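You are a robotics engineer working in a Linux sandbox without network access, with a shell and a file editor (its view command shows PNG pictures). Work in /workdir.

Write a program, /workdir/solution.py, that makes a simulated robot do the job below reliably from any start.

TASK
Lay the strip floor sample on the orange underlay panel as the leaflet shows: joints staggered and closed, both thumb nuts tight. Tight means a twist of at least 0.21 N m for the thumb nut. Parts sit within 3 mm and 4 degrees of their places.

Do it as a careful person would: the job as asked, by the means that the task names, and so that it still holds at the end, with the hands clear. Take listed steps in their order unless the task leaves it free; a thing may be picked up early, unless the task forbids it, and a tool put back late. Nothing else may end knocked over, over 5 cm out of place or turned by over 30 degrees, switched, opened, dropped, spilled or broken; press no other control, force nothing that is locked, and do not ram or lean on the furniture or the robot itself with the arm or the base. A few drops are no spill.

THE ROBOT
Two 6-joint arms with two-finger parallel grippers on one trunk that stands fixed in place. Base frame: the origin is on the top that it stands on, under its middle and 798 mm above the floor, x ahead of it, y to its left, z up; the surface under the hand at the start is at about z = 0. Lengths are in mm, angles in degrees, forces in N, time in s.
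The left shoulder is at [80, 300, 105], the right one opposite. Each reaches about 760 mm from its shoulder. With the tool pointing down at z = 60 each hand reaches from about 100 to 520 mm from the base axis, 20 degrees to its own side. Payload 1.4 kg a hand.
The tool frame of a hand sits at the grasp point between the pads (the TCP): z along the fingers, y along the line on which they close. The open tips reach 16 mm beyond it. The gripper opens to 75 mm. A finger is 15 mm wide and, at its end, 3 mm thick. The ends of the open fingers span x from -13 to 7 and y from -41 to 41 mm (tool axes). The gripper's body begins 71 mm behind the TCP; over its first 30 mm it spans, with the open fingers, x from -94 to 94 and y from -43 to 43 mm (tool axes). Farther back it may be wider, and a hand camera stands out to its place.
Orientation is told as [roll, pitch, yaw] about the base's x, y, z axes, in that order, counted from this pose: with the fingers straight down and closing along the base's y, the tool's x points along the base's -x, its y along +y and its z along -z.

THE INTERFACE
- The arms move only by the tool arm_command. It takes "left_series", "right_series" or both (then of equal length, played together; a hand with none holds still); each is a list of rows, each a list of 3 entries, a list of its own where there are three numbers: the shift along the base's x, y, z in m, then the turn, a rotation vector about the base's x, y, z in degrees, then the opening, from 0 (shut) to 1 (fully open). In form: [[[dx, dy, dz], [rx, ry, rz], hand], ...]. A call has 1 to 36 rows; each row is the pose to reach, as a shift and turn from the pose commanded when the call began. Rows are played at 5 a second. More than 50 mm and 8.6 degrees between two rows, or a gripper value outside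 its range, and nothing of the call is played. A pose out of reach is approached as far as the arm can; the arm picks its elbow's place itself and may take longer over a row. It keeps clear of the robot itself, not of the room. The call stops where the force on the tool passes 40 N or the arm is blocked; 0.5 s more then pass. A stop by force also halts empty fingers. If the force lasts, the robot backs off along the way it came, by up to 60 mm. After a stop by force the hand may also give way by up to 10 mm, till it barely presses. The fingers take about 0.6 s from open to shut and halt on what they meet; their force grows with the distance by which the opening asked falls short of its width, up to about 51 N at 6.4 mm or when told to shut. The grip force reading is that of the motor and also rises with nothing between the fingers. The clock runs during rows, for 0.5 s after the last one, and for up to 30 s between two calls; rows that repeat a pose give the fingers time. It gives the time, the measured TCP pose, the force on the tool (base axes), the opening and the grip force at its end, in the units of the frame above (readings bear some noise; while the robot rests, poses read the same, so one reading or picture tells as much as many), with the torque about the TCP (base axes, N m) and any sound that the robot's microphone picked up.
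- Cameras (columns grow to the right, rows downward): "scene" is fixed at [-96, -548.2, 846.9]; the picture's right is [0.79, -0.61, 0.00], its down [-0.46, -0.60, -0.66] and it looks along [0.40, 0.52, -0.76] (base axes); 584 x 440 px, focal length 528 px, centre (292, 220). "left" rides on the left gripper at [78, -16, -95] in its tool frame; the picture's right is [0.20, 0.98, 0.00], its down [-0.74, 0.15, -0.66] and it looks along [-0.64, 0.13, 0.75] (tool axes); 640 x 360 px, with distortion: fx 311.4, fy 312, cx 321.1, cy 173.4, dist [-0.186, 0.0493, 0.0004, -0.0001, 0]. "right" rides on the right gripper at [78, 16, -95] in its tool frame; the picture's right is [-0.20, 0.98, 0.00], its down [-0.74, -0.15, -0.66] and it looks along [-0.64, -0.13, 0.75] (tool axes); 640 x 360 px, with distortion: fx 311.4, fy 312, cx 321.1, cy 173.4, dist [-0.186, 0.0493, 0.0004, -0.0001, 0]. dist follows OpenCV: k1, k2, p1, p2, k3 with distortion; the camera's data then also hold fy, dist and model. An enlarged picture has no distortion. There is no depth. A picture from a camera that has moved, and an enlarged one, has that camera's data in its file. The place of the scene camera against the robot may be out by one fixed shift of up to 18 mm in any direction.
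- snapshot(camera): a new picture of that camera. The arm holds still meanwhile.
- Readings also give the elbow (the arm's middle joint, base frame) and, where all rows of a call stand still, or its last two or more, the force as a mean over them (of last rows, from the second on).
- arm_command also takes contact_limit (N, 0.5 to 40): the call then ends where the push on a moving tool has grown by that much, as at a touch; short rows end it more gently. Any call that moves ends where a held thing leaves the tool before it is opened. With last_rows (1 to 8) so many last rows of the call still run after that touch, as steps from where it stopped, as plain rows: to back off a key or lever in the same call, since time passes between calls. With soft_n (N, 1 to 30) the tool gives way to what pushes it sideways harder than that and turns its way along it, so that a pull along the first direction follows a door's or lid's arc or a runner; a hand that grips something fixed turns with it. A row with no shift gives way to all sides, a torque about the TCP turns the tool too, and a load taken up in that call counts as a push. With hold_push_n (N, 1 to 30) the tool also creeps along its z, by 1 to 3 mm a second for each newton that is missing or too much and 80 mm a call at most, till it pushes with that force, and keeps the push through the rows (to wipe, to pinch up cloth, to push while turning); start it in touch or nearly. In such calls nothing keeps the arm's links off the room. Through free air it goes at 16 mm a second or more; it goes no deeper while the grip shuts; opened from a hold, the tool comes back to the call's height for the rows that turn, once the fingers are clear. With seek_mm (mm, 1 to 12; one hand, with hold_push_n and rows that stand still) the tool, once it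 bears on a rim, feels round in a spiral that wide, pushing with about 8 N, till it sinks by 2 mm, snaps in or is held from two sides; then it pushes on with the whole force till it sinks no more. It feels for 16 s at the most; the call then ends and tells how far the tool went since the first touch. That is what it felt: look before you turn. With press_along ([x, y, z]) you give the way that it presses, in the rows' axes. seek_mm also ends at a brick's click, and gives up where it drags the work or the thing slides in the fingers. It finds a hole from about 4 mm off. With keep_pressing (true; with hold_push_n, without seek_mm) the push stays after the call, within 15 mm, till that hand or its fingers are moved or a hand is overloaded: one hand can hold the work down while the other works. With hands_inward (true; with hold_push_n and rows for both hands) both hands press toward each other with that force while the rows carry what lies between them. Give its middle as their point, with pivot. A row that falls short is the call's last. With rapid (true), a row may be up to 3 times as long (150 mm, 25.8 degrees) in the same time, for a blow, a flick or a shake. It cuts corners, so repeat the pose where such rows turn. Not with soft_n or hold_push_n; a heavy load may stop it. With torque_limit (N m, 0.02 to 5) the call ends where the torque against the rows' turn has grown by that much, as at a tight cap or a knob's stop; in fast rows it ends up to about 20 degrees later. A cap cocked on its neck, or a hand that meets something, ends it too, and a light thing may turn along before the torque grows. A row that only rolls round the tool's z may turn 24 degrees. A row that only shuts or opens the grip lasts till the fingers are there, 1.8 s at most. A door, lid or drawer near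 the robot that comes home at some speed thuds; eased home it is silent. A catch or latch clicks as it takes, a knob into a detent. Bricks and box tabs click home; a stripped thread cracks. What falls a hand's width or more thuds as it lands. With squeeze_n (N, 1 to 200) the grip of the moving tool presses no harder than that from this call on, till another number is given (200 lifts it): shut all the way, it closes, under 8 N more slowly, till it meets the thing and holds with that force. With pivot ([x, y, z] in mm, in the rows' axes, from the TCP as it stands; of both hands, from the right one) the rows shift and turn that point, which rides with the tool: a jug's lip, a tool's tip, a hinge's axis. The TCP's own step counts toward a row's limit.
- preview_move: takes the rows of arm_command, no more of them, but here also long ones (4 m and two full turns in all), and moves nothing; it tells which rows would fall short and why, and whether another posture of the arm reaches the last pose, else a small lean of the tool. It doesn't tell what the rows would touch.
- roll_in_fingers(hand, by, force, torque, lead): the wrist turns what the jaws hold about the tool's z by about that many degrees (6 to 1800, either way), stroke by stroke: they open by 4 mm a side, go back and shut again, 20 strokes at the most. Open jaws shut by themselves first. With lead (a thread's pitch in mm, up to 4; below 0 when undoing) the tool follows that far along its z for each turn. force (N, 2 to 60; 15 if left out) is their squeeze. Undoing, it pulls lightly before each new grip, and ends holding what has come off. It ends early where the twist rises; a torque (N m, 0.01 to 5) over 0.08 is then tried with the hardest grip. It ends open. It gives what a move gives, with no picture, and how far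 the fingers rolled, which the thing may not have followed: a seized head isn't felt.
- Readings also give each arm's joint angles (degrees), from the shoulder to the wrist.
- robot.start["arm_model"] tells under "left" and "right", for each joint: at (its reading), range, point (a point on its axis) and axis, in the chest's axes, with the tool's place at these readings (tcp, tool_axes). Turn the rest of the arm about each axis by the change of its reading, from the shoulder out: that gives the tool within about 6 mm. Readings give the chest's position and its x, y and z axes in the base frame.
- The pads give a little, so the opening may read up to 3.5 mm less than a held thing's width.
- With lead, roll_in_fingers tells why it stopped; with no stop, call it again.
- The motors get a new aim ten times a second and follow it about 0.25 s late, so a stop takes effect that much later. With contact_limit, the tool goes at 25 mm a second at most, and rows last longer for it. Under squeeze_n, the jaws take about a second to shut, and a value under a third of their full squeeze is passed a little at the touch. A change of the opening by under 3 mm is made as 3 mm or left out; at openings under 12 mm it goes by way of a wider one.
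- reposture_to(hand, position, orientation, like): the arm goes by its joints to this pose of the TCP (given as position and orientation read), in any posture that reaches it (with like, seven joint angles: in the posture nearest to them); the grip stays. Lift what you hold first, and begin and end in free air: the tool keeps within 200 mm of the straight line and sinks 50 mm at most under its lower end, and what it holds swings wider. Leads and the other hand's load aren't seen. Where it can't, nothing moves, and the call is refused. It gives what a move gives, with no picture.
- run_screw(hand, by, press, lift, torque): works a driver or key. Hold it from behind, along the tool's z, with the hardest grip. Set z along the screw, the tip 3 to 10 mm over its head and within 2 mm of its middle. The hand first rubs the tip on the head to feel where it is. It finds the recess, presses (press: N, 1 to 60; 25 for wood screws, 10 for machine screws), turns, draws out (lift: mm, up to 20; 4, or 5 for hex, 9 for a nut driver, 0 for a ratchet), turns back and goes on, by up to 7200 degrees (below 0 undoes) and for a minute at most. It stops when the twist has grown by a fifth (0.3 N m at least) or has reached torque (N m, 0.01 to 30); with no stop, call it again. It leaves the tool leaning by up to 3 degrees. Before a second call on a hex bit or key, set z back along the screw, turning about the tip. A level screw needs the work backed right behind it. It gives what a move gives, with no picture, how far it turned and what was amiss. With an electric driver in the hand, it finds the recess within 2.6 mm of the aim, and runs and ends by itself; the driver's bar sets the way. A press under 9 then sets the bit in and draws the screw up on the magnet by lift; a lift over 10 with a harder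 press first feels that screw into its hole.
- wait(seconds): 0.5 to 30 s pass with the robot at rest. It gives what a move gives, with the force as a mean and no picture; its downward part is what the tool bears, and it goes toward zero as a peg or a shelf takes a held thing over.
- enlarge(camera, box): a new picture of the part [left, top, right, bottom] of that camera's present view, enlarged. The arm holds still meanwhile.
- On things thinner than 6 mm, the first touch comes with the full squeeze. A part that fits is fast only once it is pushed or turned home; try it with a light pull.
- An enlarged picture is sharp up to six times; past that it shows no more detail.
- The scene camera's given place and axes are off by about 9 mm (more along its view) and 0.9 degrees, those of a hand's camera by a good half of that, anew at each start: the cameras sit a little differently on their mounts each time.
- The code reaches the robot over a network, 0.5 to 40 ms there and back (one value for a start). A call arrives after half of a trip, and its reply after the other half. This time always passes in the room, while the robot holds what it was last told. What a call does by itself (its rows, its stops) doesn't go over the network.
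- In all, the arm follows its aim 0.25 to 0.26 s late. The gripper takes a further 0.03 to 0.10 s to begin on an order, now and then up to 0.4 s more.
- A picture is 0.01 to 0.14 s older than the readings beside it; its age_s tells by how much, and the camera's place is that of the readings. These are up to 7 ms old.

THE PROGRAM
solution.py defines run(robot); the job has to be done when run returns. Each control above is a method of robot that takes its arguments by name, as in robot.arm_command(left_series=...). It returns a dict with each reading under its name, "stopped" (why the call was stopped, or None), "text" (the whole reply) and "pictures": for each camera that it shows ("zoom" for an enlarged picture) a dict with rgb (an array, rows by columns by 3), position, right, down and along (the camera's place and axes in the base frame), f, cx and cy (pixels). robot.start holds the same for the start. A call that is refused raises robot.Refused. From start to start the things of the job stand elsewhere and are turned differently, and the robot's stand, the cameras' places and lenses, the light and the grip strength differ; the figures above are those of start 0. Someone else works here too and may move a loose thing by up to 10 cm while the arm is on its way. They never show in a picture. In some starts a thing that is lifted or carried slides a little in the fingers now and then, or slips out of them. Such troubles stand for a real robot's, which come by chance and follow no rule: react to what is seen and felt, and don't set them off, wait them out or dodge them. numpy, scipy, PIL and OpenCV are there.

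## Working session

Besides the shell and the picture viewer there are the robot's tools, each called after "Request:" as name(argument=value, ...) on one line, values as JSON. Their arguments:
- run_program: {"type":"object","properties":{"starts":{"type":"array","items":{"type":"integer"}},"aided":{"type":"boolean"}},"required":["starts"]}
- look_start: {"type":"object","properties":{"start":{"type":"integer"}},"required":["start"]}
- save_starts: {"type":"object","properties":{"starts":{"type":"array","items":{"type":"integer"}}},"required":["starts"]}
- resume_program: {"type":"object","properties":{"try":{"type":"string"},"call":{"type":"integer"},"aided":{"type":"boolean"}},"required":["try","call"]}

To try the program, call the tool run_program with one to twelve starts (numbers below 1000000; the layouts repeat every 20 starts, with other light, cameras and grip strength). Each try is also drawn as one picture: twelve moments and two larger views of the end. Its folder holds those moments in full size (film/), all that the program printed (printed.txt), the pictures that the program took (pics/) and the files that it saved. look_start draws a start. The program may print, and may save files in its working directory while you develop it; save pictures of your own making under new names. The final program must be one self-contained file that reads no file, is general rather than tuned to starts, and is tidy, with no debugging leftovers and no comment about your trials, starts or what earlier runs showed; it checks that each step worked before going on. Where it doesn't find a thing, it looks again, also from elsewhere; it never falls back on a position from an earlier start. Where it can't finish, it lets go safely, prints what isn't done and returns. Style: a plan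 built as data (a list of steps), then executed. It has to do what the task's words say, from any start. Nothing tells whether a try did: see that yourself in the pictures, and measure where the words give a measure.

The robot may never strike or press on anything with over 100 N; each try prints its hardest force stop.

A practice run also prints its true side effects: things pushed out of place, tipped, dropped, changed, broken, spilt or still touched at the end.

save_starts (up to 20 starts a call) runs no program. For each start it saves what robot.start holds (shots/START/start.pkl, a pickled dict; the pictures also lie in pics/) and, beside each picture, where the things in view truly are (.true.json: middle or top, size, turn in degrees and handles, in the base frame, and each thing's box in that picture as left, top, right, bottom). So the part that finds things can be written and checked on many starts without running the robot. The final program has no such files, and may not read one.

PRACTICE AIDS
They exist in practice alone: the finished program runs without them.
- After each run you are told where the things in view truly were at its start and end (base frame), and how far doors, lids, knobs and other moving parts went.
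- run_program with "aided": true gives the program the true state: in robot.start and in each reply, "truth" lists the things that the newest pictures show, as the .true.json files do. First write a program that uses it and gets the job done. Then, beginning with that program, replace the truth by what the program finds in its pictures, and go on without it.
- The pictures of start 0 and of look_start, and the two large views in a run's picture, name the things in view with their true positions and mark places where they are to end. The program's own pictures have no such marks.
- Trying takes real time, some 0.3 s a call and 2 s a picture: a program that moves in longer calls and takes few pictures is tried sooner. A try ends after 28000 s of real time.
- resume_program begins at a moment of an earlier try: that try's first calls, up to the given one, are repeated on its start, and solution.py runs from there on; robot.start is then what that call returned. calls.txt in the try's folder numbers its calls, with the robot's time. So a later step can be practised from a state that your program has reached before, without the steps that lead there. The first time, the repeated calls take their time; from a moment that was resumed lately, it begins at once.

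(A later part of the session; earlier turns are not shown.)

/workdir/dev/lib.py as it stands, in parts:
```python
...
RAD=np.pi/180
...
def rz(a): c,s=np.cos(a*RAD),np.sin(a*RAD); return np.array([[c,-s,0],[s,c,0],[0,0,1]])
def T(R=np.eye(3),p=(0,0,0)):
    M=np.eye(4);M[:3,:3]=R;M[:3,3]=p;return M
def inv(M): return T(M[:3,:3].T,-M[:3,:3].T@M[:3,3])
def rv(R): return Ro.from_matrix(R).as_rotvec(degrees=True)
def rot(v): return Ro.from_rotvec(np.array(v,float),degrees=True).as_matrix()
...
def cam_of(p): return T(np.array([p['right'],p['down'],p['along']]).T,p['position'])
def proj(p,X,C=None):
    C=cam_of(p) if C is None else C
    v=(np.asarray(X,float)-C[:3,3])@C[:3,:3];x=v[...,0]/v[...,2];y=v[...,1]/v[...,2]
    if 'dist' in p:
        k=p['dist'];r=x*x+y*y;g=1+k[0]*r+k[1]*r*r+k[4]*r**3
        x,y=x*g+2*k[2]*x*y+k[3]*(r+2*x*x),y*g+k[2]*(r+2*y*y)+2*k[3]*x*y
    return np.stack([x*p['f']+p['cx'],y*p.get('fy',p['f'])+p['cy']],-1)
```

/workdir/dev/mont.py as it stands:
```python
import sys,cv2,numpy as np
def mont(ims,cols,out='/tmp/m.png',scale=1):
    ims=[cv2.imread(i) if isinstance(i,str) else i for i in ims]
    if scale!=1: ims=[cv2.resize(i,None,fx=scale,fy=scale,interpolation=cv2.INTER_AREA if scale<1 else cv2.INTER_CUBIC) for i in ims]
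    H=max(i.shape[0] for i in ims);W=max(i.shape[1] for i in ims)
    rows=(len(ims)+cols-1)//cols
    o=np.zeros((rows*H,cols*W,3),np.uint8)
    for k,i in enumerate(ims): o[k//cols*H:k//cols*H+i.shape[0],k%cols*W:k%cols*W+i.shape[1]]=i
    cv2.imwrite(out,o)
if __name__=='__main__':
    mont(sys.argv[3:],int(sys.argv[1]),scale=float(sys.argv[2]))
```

```bash
cd /workdir/dev; cat > vis.py <<'E'
from lib import *
def apply(M,P): return np.asarray(P,float)@M[:3,:3].T+M[:3,3]
def unit(v): return v/np.maximum(np.linalg.norm(v,axis=-1,keepdims=True),1e-9)
def twist(d): return T(rot(d[3:]),d[:3])
class Shape:
    """edges: a,b,n1,n2,round ; faces: origin,u,v"""
    def __init__(s): s.E=[];s.F=[]
    def prism(s,prof,lo,hi,axis=0,smooth=False,ends=(1,1),skip=()):
        k=[(1,2),(2,0),(0,1)][axis]
        def pt(p,t): v=np.zeros(3);v[list(k)]=p;v[axis]=t;return v
        prof=np.array(prof,float);d=np.roll(prof,-1,0)-prof
        N=[pt(unit(np.array([e[1],-e[0]])),0) for e in d];ax=pt((0,0),1)
        for i,p in enumerate(prof):
            q=p+d[i]
            if i not in skip: s.E.append((pt(p,lo),pt(p,hi),N[i-1],N[i],smooth))
            if ends[0]: s.E.append((pt(p,lo),pt(q,lo),N[i],-ax,False))
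            if ends[1]: s.E.append((pt(p,hi),pt(q,hi),N[i],ax,False))
            s.F.append((pt(p,lo),pt(d[i],0),ax*(hi-lo)))
        return s
    def rod(s,x,y,r,lo,hi,n=12,**kw):
        a=np.arange(n)*2*np.pi/n
        return s.prism(np.c_[x+r*np.cos(a),y+r*np.sin(a)],lo,hi,2,True,**kw)
    def done(s,counts=None,gap=6):
        A,B,N1,N2,S=[np.array(v) for v in zip(*s.E)]
        L=np.linalg.norm(B-A,axis=1)
        s.counts=np.maximum(1,np.round(L/gap)).astype(int) if counts is None else counts
        e=np.repeat(np.arange(len(L)),s.counts);f=np.concatenate([(np.arange(c)+.5)/c for c in s.counts])
        s.P=A[e]+(B-A)[e]*f[:,None];s.D=((B-A)/s.counts[:,None])[e];s.N1=N1[e];s.N2=N2[e];s.S=S[e];s.e=e
        s.F=np.array(s.F);return s
def hidden(eye,P,F,eps=.6):
    if not len(F): return np.zeros(len(P),bool)
    O,U,V=F[:,0],F[:,1],F[:,2];N=np.cross(U,V);nn=(N*N).sum(1)
    a=np.cross(V,N)/nn[:,None];b=np.cross(N,U)/nn[:,None]
    R=P-eye;w=eye-O;den=R@N.T;den[np.abs(den)<1e-9]=1e-9
    t=-(w*N).sum(1)/den
    u=(w*a).sum(1)+t*(R@a.T);v=(w*b).sum(1)+t*(R@b.T)
    lim=1-eps/np.linalg.norm(R,axis=1)[:,None]
    return ((t>0)&(t<lim)&(u>0)&(u<1)&(v>0)&(v<1)).any(1)
def faces(sh,M):
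    F=sh.F@M[:3,:3].T;F[:,0]+=M[:3,3];return F
def feat(p):
    if 'feat' not in p:
        I=p['rgb'].astype(np.float32);r,g,b=I[...,0],I[...,1],I[...,2]
        p['feat']=np.dstack([(r+g+b)/3,(r-b)*.8,(g-(r+b)/2)*1.6])
    return p['feat']
def visible(p,C,sh,M,occ=None,mask=None):
    eye=apply(inv(M),C[:3,3]);v=unit(eye-sh.P);f1=(v*sh.N1).sum(1);f2=(v*sh.N2).sum(1)
    sil=(f1>0)!=(f2>0)
    ok=np.where(sh.S,sil,np.maximum(f1,f2)>0.02)
    W=apply(M,sh.P);c=apply(inv(C),W)
    ok&=(c[:,2]>20)&(np.hypot(c[:,0],c[:,1])<1.6*c[:,2])
    i=np.flatnonzero(ok);uv=proj(p,W[i],C);H,Wd=p['rgb'].shape[:2]
    k=(uv[:,0]>3)&(uv[:,0]<Wd-4)&(uv[:,1]>3)&(uv[:,1]<H-4);i=i[k];uv=uv[k]
    if mask is not None: i=i[~mask[uv[:,1].astype(int),uv[:,0].astype(int)]]
    F=faces(sh,M) if occ is None else np.concatenate([faces(sh,M),occ])
    i=i[~hidden(C[:3,3],W[i],F)]
    return i,sil[i]
def profiles(p,uv,tan,r,step=.5):
    n=unit(tan)[:,::-1]*(1,-1);s=np.arange(-r-1,r+1+1e-6,step)
    acc=0
    for f in(-.3,0,.3):
        g=(uv+tan*f)[:,None]+n[:,None]*s[None,:,None]
        acc=acc+cv2.remap(feat(p),g[...,0].astype(np.float32),g[...,1].astype(np.float32),cv2.INTER_CUBIC,borderMode=cv2.BORDER_REPLICATE)
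    k=int(round(1/step));a=acc/3;d=a[:,2*k:]-a[:,:-2*k]
    return n,np.linalg.norm(d,axis=2),(a[:,2*k:,0]+a[:,:-2*k,0])/2+25
def peaks(g,lum,r,step,g0=.06):
    pk=(g[:,1:-1]>=g[:,:-2])&(g[:,1:-1]>g[:,2:])
    den=g[:,:-2]+g[:,2:]-2*g[:,1:-1];off=np.clip((g[:,:-2]-g[:,2:])/(2*np.minimum(den,-1e-6)),-.5,.5)
    pos=(np.arange(1,g.shape[1]-1)+off)*step-r
    c=(g/lum)[:,1:-1];st=np.where(pk,c*c/(c*c+g0*g0),0)
    return pos,st
def draw(p,items,out=None,scale=1,C=None,mask=None):
    C=cam_of(p) if C is None else C
    im=cv2.resize(p['rgb'][:,:,::-1],None,fx=scale,fy=scale,interpolation=cv2.INTER_CUBIC)
    for k,(sh,M) in enumerate(items):
        o=[faces(a,b) for j,(a,b) in enumerate(items) if j!=k]
        i,_=visible(p,C,sh,M,np.concatenate(o) if o else None,mask)
        A=proj(p,apply(M,sh.P[i]-sh.D[i]*.25),C);B=proj(p,apply(M,sh.P[i]+sh.D[i]*.25),C)
        for a,b in zip(A,B): cv2.line(im,tuple((((a+.5)*scale-.5)*16).astype(int)),tuple((((b+.5)*scale-.5)*16).astype(int)),(0,255,0),1,cv2.LINE_AA,4)
    if out: cv2.imwrite(out,im)
    return im
def search(J,pos,st,wt,S,r,rng,rounds=((3,1500),(2,600),(1.2,400),(.8,300))):
    """best d ~N(0,S) for edge shifts J@d"""
    grid=np.arange(-r,r+.01,.5);n=len(J);idx=np.clip(np.round((pos+r)*2).astype(int),0,len(grid)-1)
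    line=np.zeros((n,len(grid)),np.float32);a,b=np.nonzero(st>0);line[a,idx[a,b]]=st[a,b]
    L=np.linalg.cholesky(S);JL=(J@L).astype(np.float32);k=J.shape[1]
    H=JL.T@JL/n;E=np.zeros((1,k));first=True
    for sig,m in rounds:
        rho=np.zeros_like(line);w=int(sig*4)
        for o in range(-w,w+1): rho=np.maximum(rho,np.roll(line,o,1)*np.float32(np.exp(-(o/2/sig)**2/2)))
        rho-=rho.mean(1,keepdims=True);rho[:,[0,-1]]=0;rho*=wt[:,None]
        for it in range(3):
            if first: Z=rng.standard_normal((m*2,k))*.9;Z[0]=0;first=False
            else:
                K=np.linalg.cholesky(np.linalg.inv(H/(sig*[1,.7,.4][it])**2+np.eye(k)*4))
                Z=np.r_[E,E[(rng.random(m)**2*len(E)).astype(int)]+rng.standard_normal((m,k))@K.T]
            ix=np.clip((Z.astype(np.float32)@JL.T+r)*2+.5,0,len(grid)-1).astype(np.int32)+np.arange(n,dtype=np.int32)*len(grid)
            sc=rho.ravel()[ix].sum(1)-(Z*Z).sum(1)*.5*2
            o=np.argsort(-sc)[:int(12*sig)];E=Z[o]
    return L@E[0]
def finger_mask(p):
    I=p['rgb'].astype(int);m=np.zeros(I.shape[:2],np.uint8)
    return m>0
def measure(p,C,sh,M,r,occ=None,mask=None,step=.5):
    i,sil=visible(p,C,sh,M,occ,mask)
    W=apply(M,sh.P[i]);uv=proj(p,W,C);tan=proj(p,W+sh.D[i]@M[:3,:3].T*.5,C)-uv;tan*=2
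    k=np.linalg.norm(tan,axis=1)>1;i,sil,W,uv,tan=i[k],sil[k],W[k],uv[k],tan[k]
    if len(i)==0: return None
    n,g,lum=profiles(p,uv,tan,r,step);pos,st=peaks(g,lum,r,step)
    G=np.stack([((proj(p,W+e*.01,C)-uv)*n).sum(1)*100 for e in np.eye(3)],1)
    return dict(i=i,sil=sil,W=W,uv=uv,n=n,pos=pos,st=st,G=G)
def nearest(m,shift,sig):
    w=m['st']*np.exp(-((m['pos']-shift[:,None])/sig)**2/2);j=w.argmax(1);a=np.arange(len(j))
    return m['pos'][a,j],w[a,j]
def jac(m,c): return np.c_[m['G'],np.cross(m['W']-c,m['G'])*RAD]
def about(d,c): R=rot(d[3:]);return T(R,c-R@c+d[:3])
def fit_cam(p,C,items,sd,mask=None,seed=0,rs=(30,8)):
    rng=np.random.default_rng(seed);c=C[:3,3].copy();S=np.diag(np.array(sd,float)**2);tot=np.zeros(6)
    def meas_all(r):
        ms=[]
        for k,(sh,M) in enumerate(items):
            o=[faces(a,b) for j,(a,b) in enumerate(items) if j!=k]
            m=measure(p,C,sh,M,r,np.concatenate(o) if o else None,mask)
            if m: ms.append(m)
        return {k:np.concatenate([m[k] for m in ms]) for k in ms[0]}
    for k,r in enumerate(rs):
        m=meas_all(r);J=-jac(m,c)
        d=search(J,m['pos'],m['st'],np.where(m['sil'],1,.7).astype(np.float32),S*(1 if k==0 else .15),r,rng)
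        C=about(d,c)@C;c=C[:3,3].copy()
    for sig in(1.5,1,.8,.7):
        m=meas_all(4);J=-jac(m,c);y,w=nearest(m,np.zeros(len(J)),sig)
        H=J.T@(J*w[:,None])/.5**2+np.linalg.inv(S)
        d=np.linalg.solve(H,J.T@(w*y)/.5**2);C=about(d,c)@C;c=C[:3,3].copy()
    return C,w.mean(),np.linalg.inv(H)
E
cat > models.py <<'E'
from vis import *
PP=dict(base=15,floor=18,rail=10,railh=32,wall=20,wallh=42,dx=85,dy=117.5,dr=3,sx=95,sy=-102,sr=4,top=54,dtop=54,hx=131,hy=127.5)
def panel(P=PP,counts=None):
    g=type('o',(),P);s=Shape();X,Y=g.hx,g.hy;xi=X-g.rail;yi=Y-g.wall
    s.prism([(-Y,0),(Y,0),(Y,g.floor),(-Y,g.floor)],-X,X,0)
    s.E=[e for e in s.E if min(e[0][2],e[1][2])<1]
    s.E.append((np.array([-xi,-Y,g.floor]),np.array([xi,-Y,g.floor]),np.array([0,0,1.]),np.array([0,-1.,0]),False))
    for sx in(-1,1):
        a,b=sorted([sx*xi,sx*X]);n=len(s.E)
        s.prism([(g.floor,a),(g.railh,a),(g.railh,b),(g.floor,b)],-Y,yi,1,ends=(1,0),skip=[3 if sx>0 else 0])
        s.rod(sx*g.sx,g.sy,g.sr,g.floor+22,g.top-1.5,ends=(0,0))
        s.rod(sx*g.dx,g.dy,g.dr,g.wallh,g.dtop-1.5,ends=(0,0))
    n=len(s.E)
    s.prism([(yi,g.floor),(Y,g.floor),(Y,g.wallh),(yi,g.wallh)],-X,X,0,skip=[1])
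    s.E=[e for k,e in enumerate(s.E) if k<n or not(e[0][2]==e[1][2]==g.floor and e[0][0]==e[1][0])]
    return s.done(counts)
def board():
    return Shape().prism([(-190,0),(190,0),(190,9),(-190,9)],-380,380,0,skip=[0,1]).done(gap=12)
SP=dict(a=-20,b=25,t=-25,t0=6,t1=12,g=19,g0=5.7,g1=12.3,h=18,c=.6,tc=1.2)
def strip(L,P=SP,counts=None):
    g=type('o',(),P)
    return Shape().prism([(g.a,0),(g.b,0),(g.b,g.g0),(g.g,g.g0),(g.g,g.g1),(g.b,g.g1),(g.b,g.h),(g.a,g.h),(g.a,g.t1),(g.t,g.t1),(g.t,g.t0),(g.a,g.t0)],-L/2,L/2,0).done(counts)
E
cat > t1.py <<'E'
from models import *
from mont import mont
L=pickle.load(open('../runs/006_start0/log.pkl','rb'))
Mp=T(rz(-89),(327,56,9));Mb=T(rz(-89),(328,56,0));items=[(panel(),Mp),(board(),Mb)]
ims=[]
for l in L[:4]+L[36:38]:
    p=l['pic'];C0=cam_of(p);t=time.time()
    C,q,cov=fit_cam(p,C0,items,[6,6,6,2,2,2],rs=(36,12,6))
    print(C[:3,3]-C0[:3,3],rv(C[:3,:3]@C0[:3,:3].T),q,time.time()-t)
    ims.append(draw(p,items,C=C))
mont(ims,2,scale=1.3)
E
python3 t1.py
```

```text
[ -5.4    0.42 -14.1 ] [-5.21 -0.15  1.84] 0.6242750160396028 0.09616708755493164
[ -4.87 -14.92   2.88] [-2.5  -1.55  3.76] 0.522262420105278 0.08703756332397461
[-16.01  -8.97 -12.  ] [-3.82 -1.35  4.02] 0.47156850562169766 0.10497093200683594
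[-2.21 -1.43  6.96] [-2.49 -1.37  3.19] 0.5298977250481188 0.06819939613342285
[2.9  0.28 5.31] [-2.1  -1.38  0.48] 0.5845797389018845 0.06297087669372559
[-4.63  1.15 10.53] [-2.32 -1.69  0.2 ] 0.5541774731139227 0.11191678047180176
```

View /tmp/m.png

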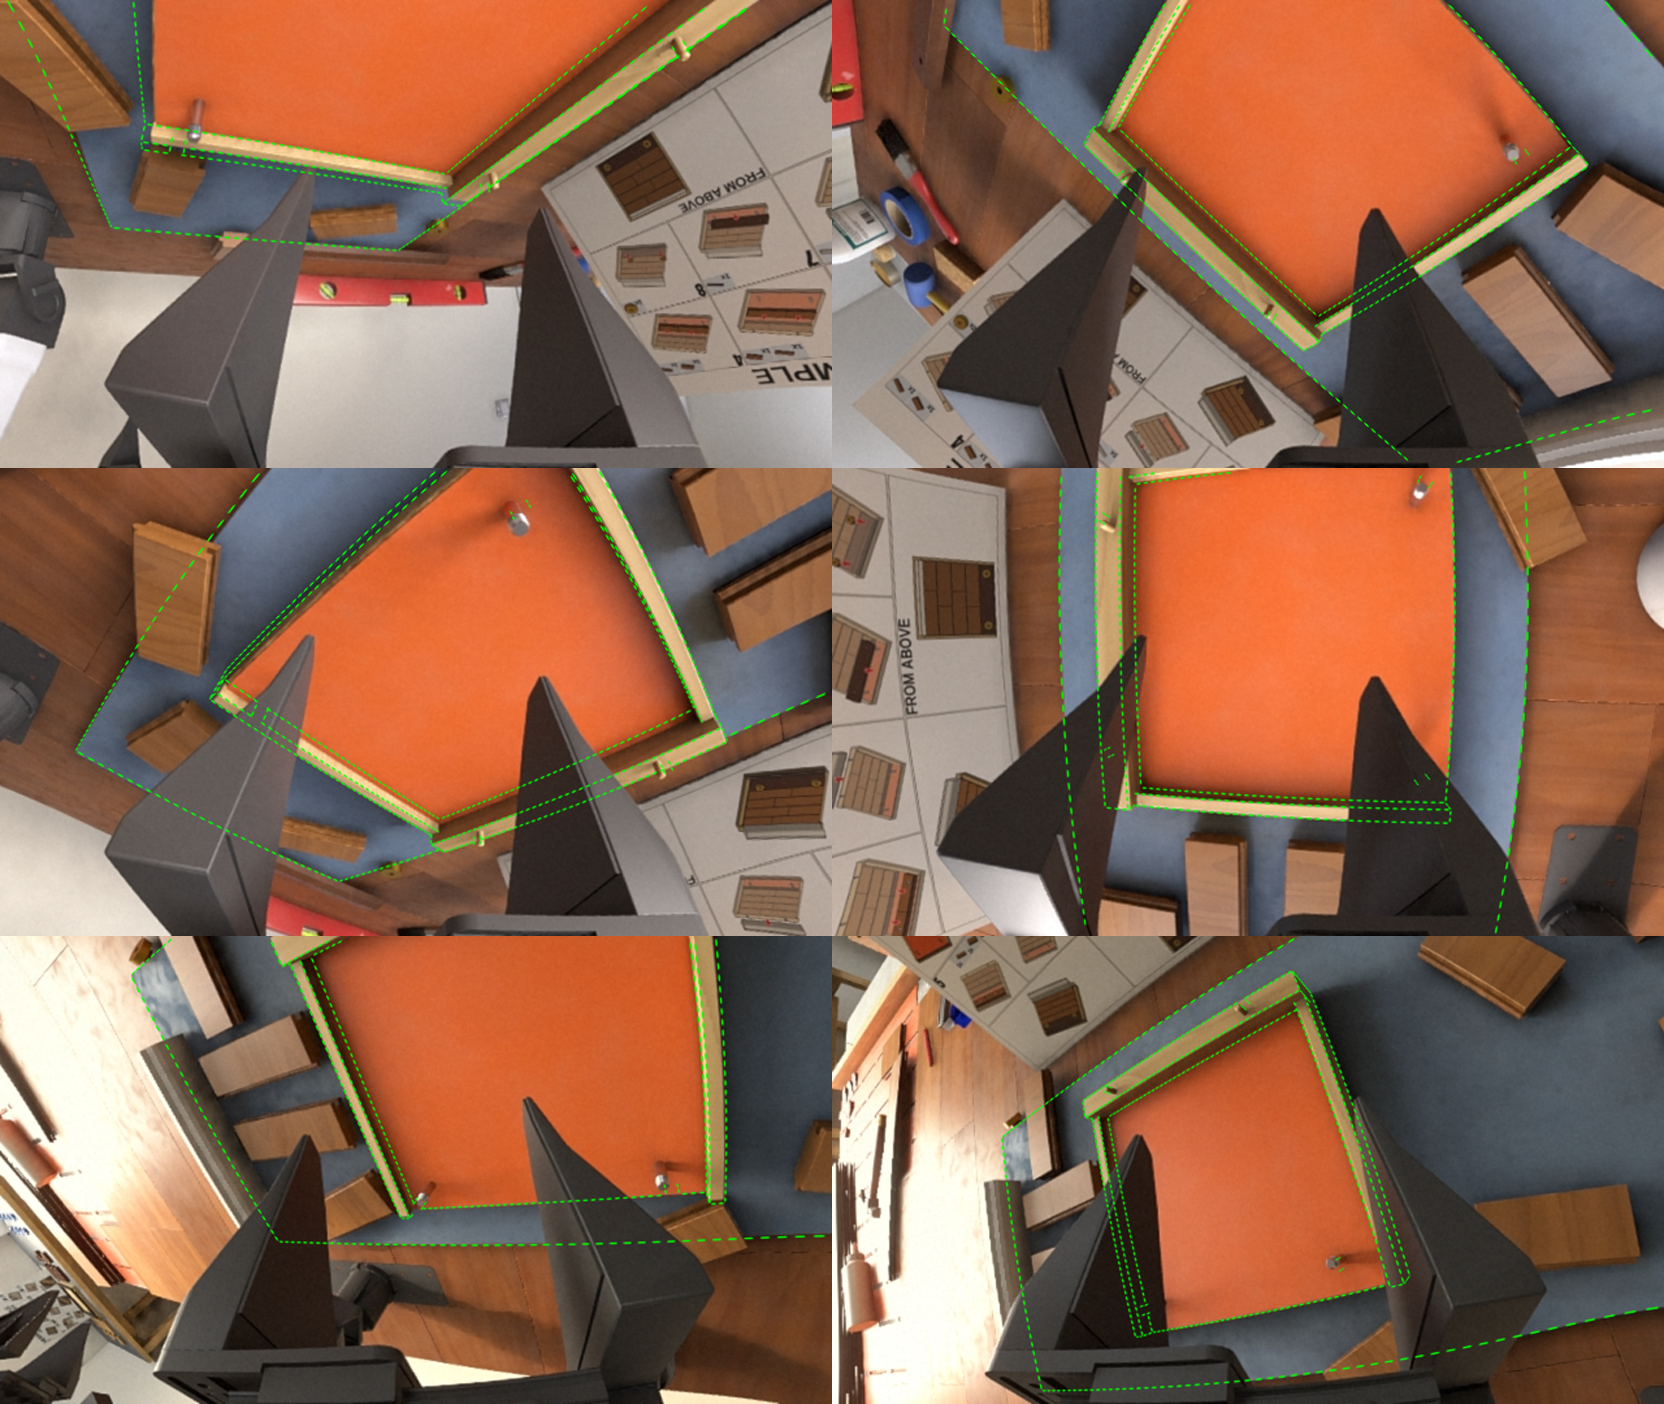

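```bash
cd /workdir/dev; cat > t2.py <<'E'
from models import *
from mont import mont
import sys
def fmask(L,h):
    A=np.array([l['pic']['rgb'] for l in L if l['cam']==h and l['box'] is None]).astype(int)
    sat=(A.max(3)-A.min(3));m=((sat<30)&(A.max(3)<170)).mean(0)>.7
    m=cv2.morphologyEx(m.astype(np.uint8),cv2.MORPH_OPEN,np.ones((3,3)));m[:100]=0
    return cv2.dilate(m,np.ones((11,11)))>0
data=[]
for run,Mp,Mb in [('006_start0',T(rz(-89),(327,56,9)),T(rz(-89),(328,56,0))),('006_start14',T(rz(-90),(391,-50,9)),T(rz(-90),(392,-50,0)))]:
    L=pickle.load(open(f'../runs/{run}/log.pkl','rb'));ms={h:fmask(L,h) for h in SIDE}
    for l in L: data.append(dict(run=run,l=l,p=l['pic'],Mp=Mp,Mb=Mb,mask=ms[l['cam']],C=cam_of(l['pic'])))
P=dict(PP);P.update(floor=16,railh=30,wall=18,wallh=42,sx=90,dy=118.5)
keys=['floor','rail','railh','wall','wallh','dx','dy','sx','sy']
B=board()
for it in range(7):
    sh=panel(P)
    dP=[(panel({**P,k:P[k]+.01},sh.counts).P-sh.P)/.01 for k in keys]
    Hs=np.eye(len(keys))*.01;gs=np.zeros(len(keys));qs=[];ME=[]
    for d in data:
        d['C'],q,cov=fit_cam(d['p'],d['C'],[(sh,d['Mp']),(B,d['Mb'])],[6,6,6,2,2,2] if it==0 else [4,4,4,1,1,1],d['mask'],rs=(36,12,6) if it==0 else (10,5))
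        qs.append(q);d['q']=q
        m=measure(d['p'],d['C'],sh,d['Mp'],8,None,d['mask']);c=d['C'][:3,3]
        Jp=np.stack([(m['G']*(a[m['i']]@d['Mp'][:3,:3].T)).sum(1) for a in dP],1);J=-jac(m,c)
        ME.append((m,Jp))
        y,w=nearest(m,np.zeros(len(J)),[3,2,2,1.5,1,1,.8][it])
        m2=measure(d['p'],d['C'],B,d['Mb'],4,faces(sh,d['Mp']),d['mask'])
        if m2:
            y2,w2=nearest(m2,np.zeros(len(m2['i'])),1.5);J=np.r_[J,-jac(m2,c)];Jp=np.r_[Jp,np.zeros((len(y2),len(keys)))];y=np.r_[y,y2];w=np.r_[w,w2]
        A=np.c_[J,Jp];H=A.T@(A*w[:,None]);g=A.T@(w*y);K=np.linalg.solve(H[:6,:6]+np.eye(6)*1e-3,H[:6,6:])
        Hs+=H[6:,6:]-H[6:,:6]@K;gs+=g[6:]-K.T@g[:6]
    dd=np.linalg.solve(Hs,gs)
    for j,k in enumerate(keys):
        if k in('dx','dy','sx','sy') and it<3:
            gr=np.arange(-5,5.1,.5);sc=[sum(nearest(m,Jp[:,j]*v,.8)[1].sum() for m,Jp in ME) for v in gr];dd[j]=gr[np.argmax(sc)]
        P[k]+=dd[j]
    print(it,np.mean(qs).round(3),{k:round(float(P[k]),2) for k in keys})
for d in data: d['p'].pop('feat')
pickle.dump((P,data),open('/tmp/cal.pkl','wb'))
mont([draw(d['p'],[(sh,d['Mp']),(B,d['Mb'])],C=d['C'],mask=d['mask'],scale=1.3) for d in [data[0],data[2],data[36],data[110]]],2)
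E
time python3 t2.py
```

```text
0 0.601 {'floor': 17.15, 'rail': 9.67, 'railh': 30.15, 'wall': 19.57, 'wallh': 41.39, 'dx': 85.0, 'dy': 119.0, 'sx': 90.0, 'sy': -100.0}
1 0.622 {'floor': 17.76, 'rail': 9.49, 'railh': 30.22, 'wall': 20.74, 'wallh': 41.12, 'dx': 85.0, 'dy': 119.0, 'sx': 90.0, 'sy': -100.0}
2 0.665 {'floor': 18.23, 'rail': 9.29, 'railh': 30.25, 'wall': 21.44, 'wallh': 41.18, 'dx': 85.0, 'dy': 119.0, 'sx': 90.0, 'sy': -100.0}
3 0.688 {'floor': 18.5, 'rail': 9.16, 'railh': 30.21, 'wall': 21.74, 'wallh': 41.25, 'dx': 84.87, 'dy': 118.71, 'sx': 90.14, 'sy': -100.21}
4 0.693 {'floor': 18.63, 'rail': 9.12, 'railh': 30.2, 'wall': 21.87, 'wallh': 41.27, 'dx': 84.84, 'dy': 118.62, 'sx': 90.23, 'sy': -100.25}
5 0.694 {'floor': 18.81, 'rail': 9.08, 'railh': 30.19, 'wall': 21.94, 'wallh': 41.29, 'dx': 84.86, 'dy': 118.62, 'sx': 90.29, 'sy': -100.27}
6 0.696 {'floor': 18.99, 'rail': 9.07, 'railh': 30.21, 'wall': 21.95, 'wallh': 41.29, 'dx': 84.86, 'dy': 118.63, 'sx': 90.31, 'sy': -100.28}
real	0m54.381s
user	1m43.398s
sys	0m0.793s
```

View /tmp/m.png

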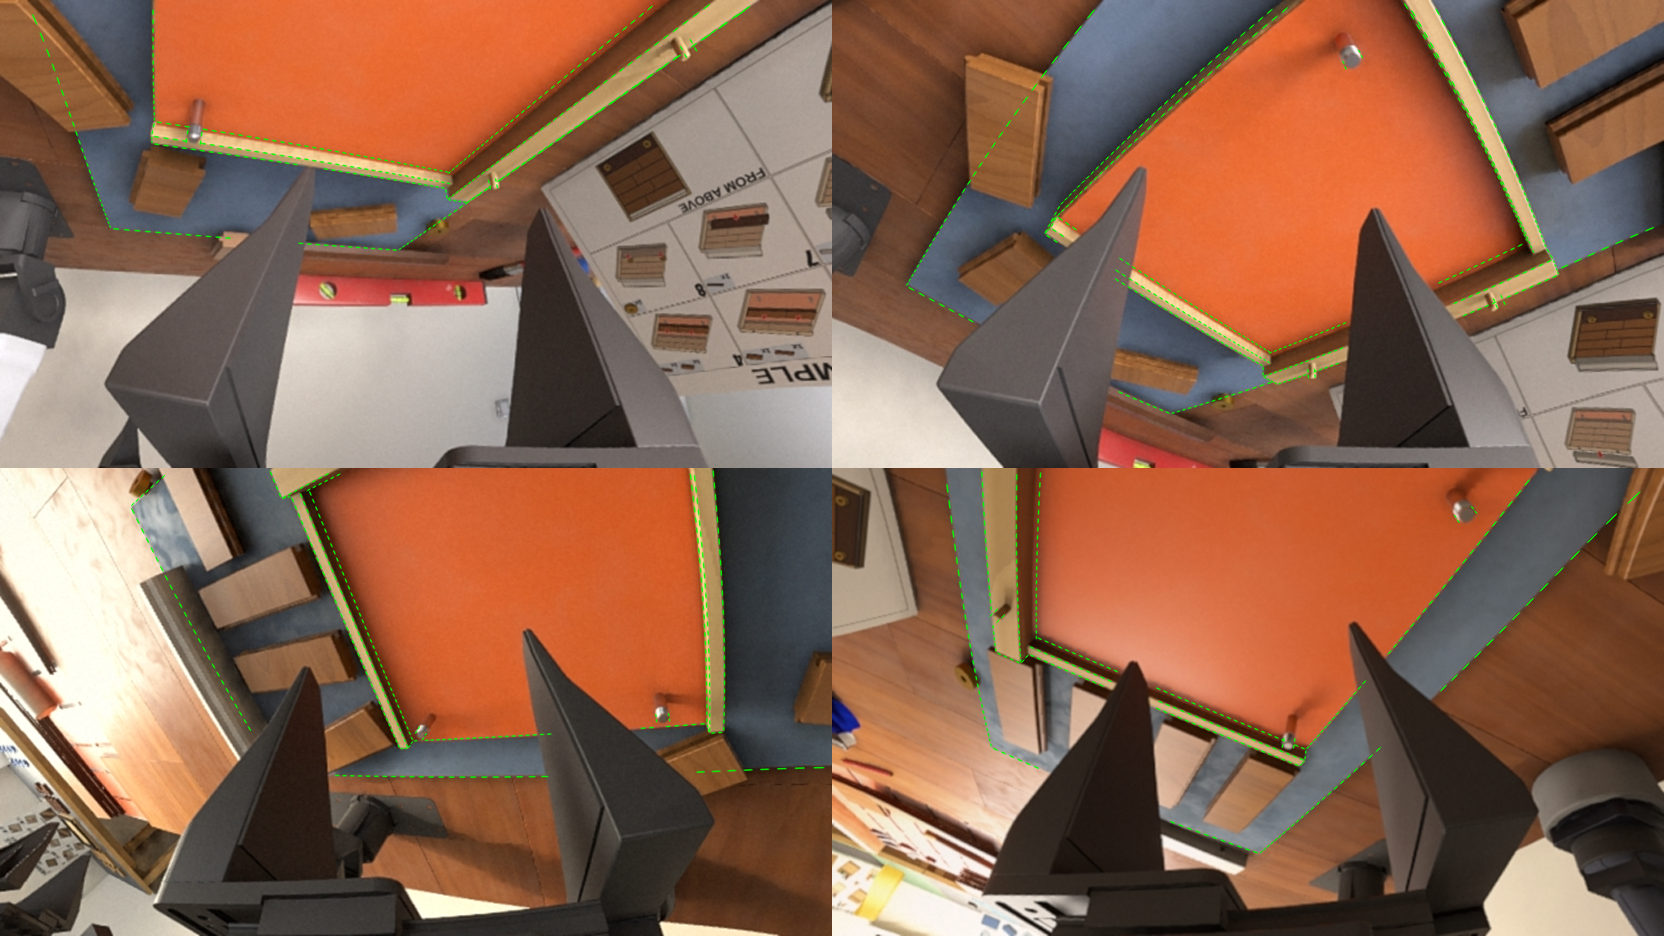

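```bash
cd /workdir/dev; cat > t3.py <<'E'
from models import *
import models
from mont import mont
P,data=pickle.load(open('/tmp/cal.pkl','rb'))
sh=panel(P)
# per-edge residual scan: for each model edge, best 2D displacement
A,B_,N1,N2,S=[np.array(v) for v in zip(*sh.E)]
ME=[(measure(d['p'],d['C'],sh,d['Mp'],14,None,d['mask']),d) for d in data if d['q']>.6]
for e in range(len(A)):
    if np.linalg.norm(A[e]-B_[e])<100: continue
    ax=np.abs(B_[e]-A[e]).argmax();o=1-ax
    gr=np.arange(-5,5.01,.25);sc=np.zeros((len(gr),len(gr)));n=0
    for m,d in ME:
        k=sh.e[m['i']]==e
        if not k.any(): continue
        G=m['G'][k]@d['Mp'][:3,:3];n+=k.sum()
        s=G[:,o,None,None]*gr[:,None]+G[:,2,None,None]*gr[None,:]
        pos=m['pos'][k];st=m['st'][k];j=np.argsort(-st,1)[:,:4];pos=np.take_along_axis(pos,j,1);st=np.take_along_axis(st,j,1)
        sc+=(st[:,None,None]*np.exp(-((s[...,None]-pos[:,None,None])/.5)**2/2)).max(-1).sum(0)
    if n:
        a,b=np.unravel_index(sc.argmax(),sc.shape)
        print('xy'[ax],A[e][[o,2]],'->',A[e][[o,2]]+(gr[a],gr[b]),round(sc.max()/n,2),n)
E
python3 t3.py
```

```text
x [-127.5    0. ] -> [-127.25    0.5 ] 0.69 1259
y [-131.    0.] -> [-131.25    0.75] 0.94 735
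y [131.   0.] -> [131.5    1.25] 0.89 910
x [-127.5    18.99] -> [-127.5    18.99] 0.75 3743
y [-131.     30.21] -> [-131.     30.46] 0.78 3576
y [-121.93   30.21] -> [-121.93   29.96] 0.87 3660
y [-121.93   18.99] -> [-120.68   22.74] 0.77 2894
y [121.93  18.99] -> [121.18  21.99] 0.83 2514
y [121.93  30.21] -> [121.93  30.46] 0.6 3669
y [131.    30.21] -> [131.    29.96] 0.84 3560
x [105.55  18.99] -> [105.3   23.49] 0.87 4529
x [127.5   41.29] -> [127.25  41.54] 0.91 4300
x [105.55  41.29] -> [105.8   41.04] 0.93 4717
```

```bash
cd /workdir/dev; python3 - <<'E'
s=open('models.py').read()
s=s.replace("PP=dict(base=15,floor=18,rail=10,railh=32,wall=20,wallh=42,dx=85,dy=117.5,dr=3,sx=95,sy=-102,sr=4,top=54,dtop=54,hx=131,hy=127.5)","PP=dict(base=18.5,floor=22.8,rail=9.2,railh=30.2,wall=22,wallh=41.3,dx=85,dy=118.6,dr=3,sx=90,sy=-100.3,sr=4,top=54,dtop=53,hx=131,hy=127.5)")
s=s.replace("    for sx in(-1,1):","    s.E.append((np.array([-xi,-Y,g.base]),np.array([xi,-Y,g.base]),np.array([0,-1,0.]),np.array([0,-1.,0]),False))\n    for sx in(-1,1):")
s=s.replace("g.floor+22,g.top-1.5,ends=(0,0))","g.top-11,g.top-1.5,ends=(0,0)).rod(sx*g.sx,g.sy,g.sr-1.2,g.top-.1,g.top,ends=(0,1),skip=range(12))")
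s=s.replace("g.dtop-1.5,ends=(0,0))","g.dtop-1.5,ends=(0,0)).rod(sx*g.dx,g.dy,g.dr-1,g.dtop-.1,g.dtop,ends=(0,1),skip=range(12))")
open('models.py','w').write(s)
s=open('t2.py').read()
s=s.replace("P=dict(PP);P.update(floor=16,railh=30,wall=18,wallh=42,sx=90,dy=118.5)","P=dict(PP)").replace("keys=['floor',","keys=['base','top','dtop','sr','dr','floor',").replace("and it<3","and it<0").replace("[3,2,2,1.5,1,1,.8]","[1.5,1,1,1,.8,.8,.8]")
open('t2.py','w').write(s)
E
export OMP_NUM_THREADS=1 OPENBLAS_NUM_THREADS=1; time python3 t2.py | tail -2; python3 t3.py
cat > t4.py <<'E'
from models import *
from mont import mont
P,data=pickle.load(open('/tmp/cal.pkl','rb'))
sh=panel(P);B=board();Mp=T(rz(-89),(327,56,9));Mb=T(rz(-89),(328,56,0))
L=pickle.load(open('../runs/005_start0/log.pkl','rb'));ims=[]
for k in [8,10,18,20]:
    p=L[k]['pic'];C,q,_=fit_cam(p,cam_of(p),[(sh,Mp),(B,Mb)],[6,6,6,2,2,2],data[0 if k<16 else 40]['mask'],rs=(36,12,6))
    z=L[k+1]['pic'];Cz=C@inv(cam_of(p))@cam_of(z);print(q,z['f'],z['cx'],z['cy'],np.abs(cam_of(p)-cam_of(z)).max(),L[k+1]['box'])
    ims.append(draw(z,[(sh,Mp)],C=Cz,scale=1.3))
mont(ims,2)
E
python3 t4.py
```

```text
5 0.79 {'base': 18.08, 'top': 53.3, 'dtop': 52.15, 'sr': 3.78, 'dr': 2.85, 'floor': 22.24, 'rail': 9.46, 'railh': 30.47, 'wall': 21.79, 'wallh': 40.74, 'dx': 84.84, 'dy': 117.77, 'sx': 90.26, 'sy': -100.86}
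6 0.791 {'base': 18.1, 'top': 53.27, 'dtop': 52.03, 'sr': 3.77, 'dr': 2.8, 'floor': 22.24, 'rail': 9.46, 'railh': 30.47, 'wall': 21.79, 'wallh': 40.74, 'dx': 84.85, 'dy': 117.68, 'sx': 90.29, 'sy': -100.89}
x [-127.5    0. ] -> [-127.25    0.  ] 0.66 1292
y [-131.    0.] -> [-131.25    1.25] 0.93 731
y [131.   0.] -> [131.5    1.75] 0.89 902
x [-127.5    22.24] -> [-127.5    21.74] 0.71 3898
x [-127.5   18.1] -> [-127.5   18.1] 0.67 1262
y [-131.     30.47] -> [-131.     30.72] 0.78 3665
y [-121.54   30.47] -> [-121.79   29.97] 0.87 3764
y [-121.54   22.24] -> [-120.79   22.74] 0.78 2972
y [121.54  22.24] -> [121.29  22.49] 0.88 2679
y [121.54  30.47] -> [122.04  30.97] 0.54 3854
y [131.    30.47] -> [131.    30.47] 0.89 3734
x [105.71  22.24] -> [105.21  22.99] 0.9 4546
x [127.5   40.74] -> [127.75  40.74] 0.9 4504
x [105.71  40.74] -> [105.71  40.49] 0.93 4878
0.8398449991064119 1041.7 312.9 443.4 0.5 [np.float64(233.17979578708292), np.float64(47.695635380072474), np.float64(413.1797957870829), np.float64(148.94563538007247)]
0.6867841581420384 1037.8 323.8 452.9 0.19999999999998863 [np.float64(230.6695467288642), np.float64(44.03883658323929), np.float64(410.6695467288642), np.float64(145.2888365832393)]
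0.8425163884828809 1039.7 342.0 443.3 0.19999999999998863 [np.float64(225.46280606000857), np.float64(47.35656174380321), np.float64(405.4628060600086), np.float64(148.6065617438032)]
0.7149046925393809 1025.1 316.5 458.5 0.00020000000000000573 [np.float64(232.94339604460197), np.float64(41.77967273152662), np.float64(412.94339604460197), np.float64(143.0296727315266)]
real	0m52.187s
user	0m51.537s
sys	0m0.624s
```

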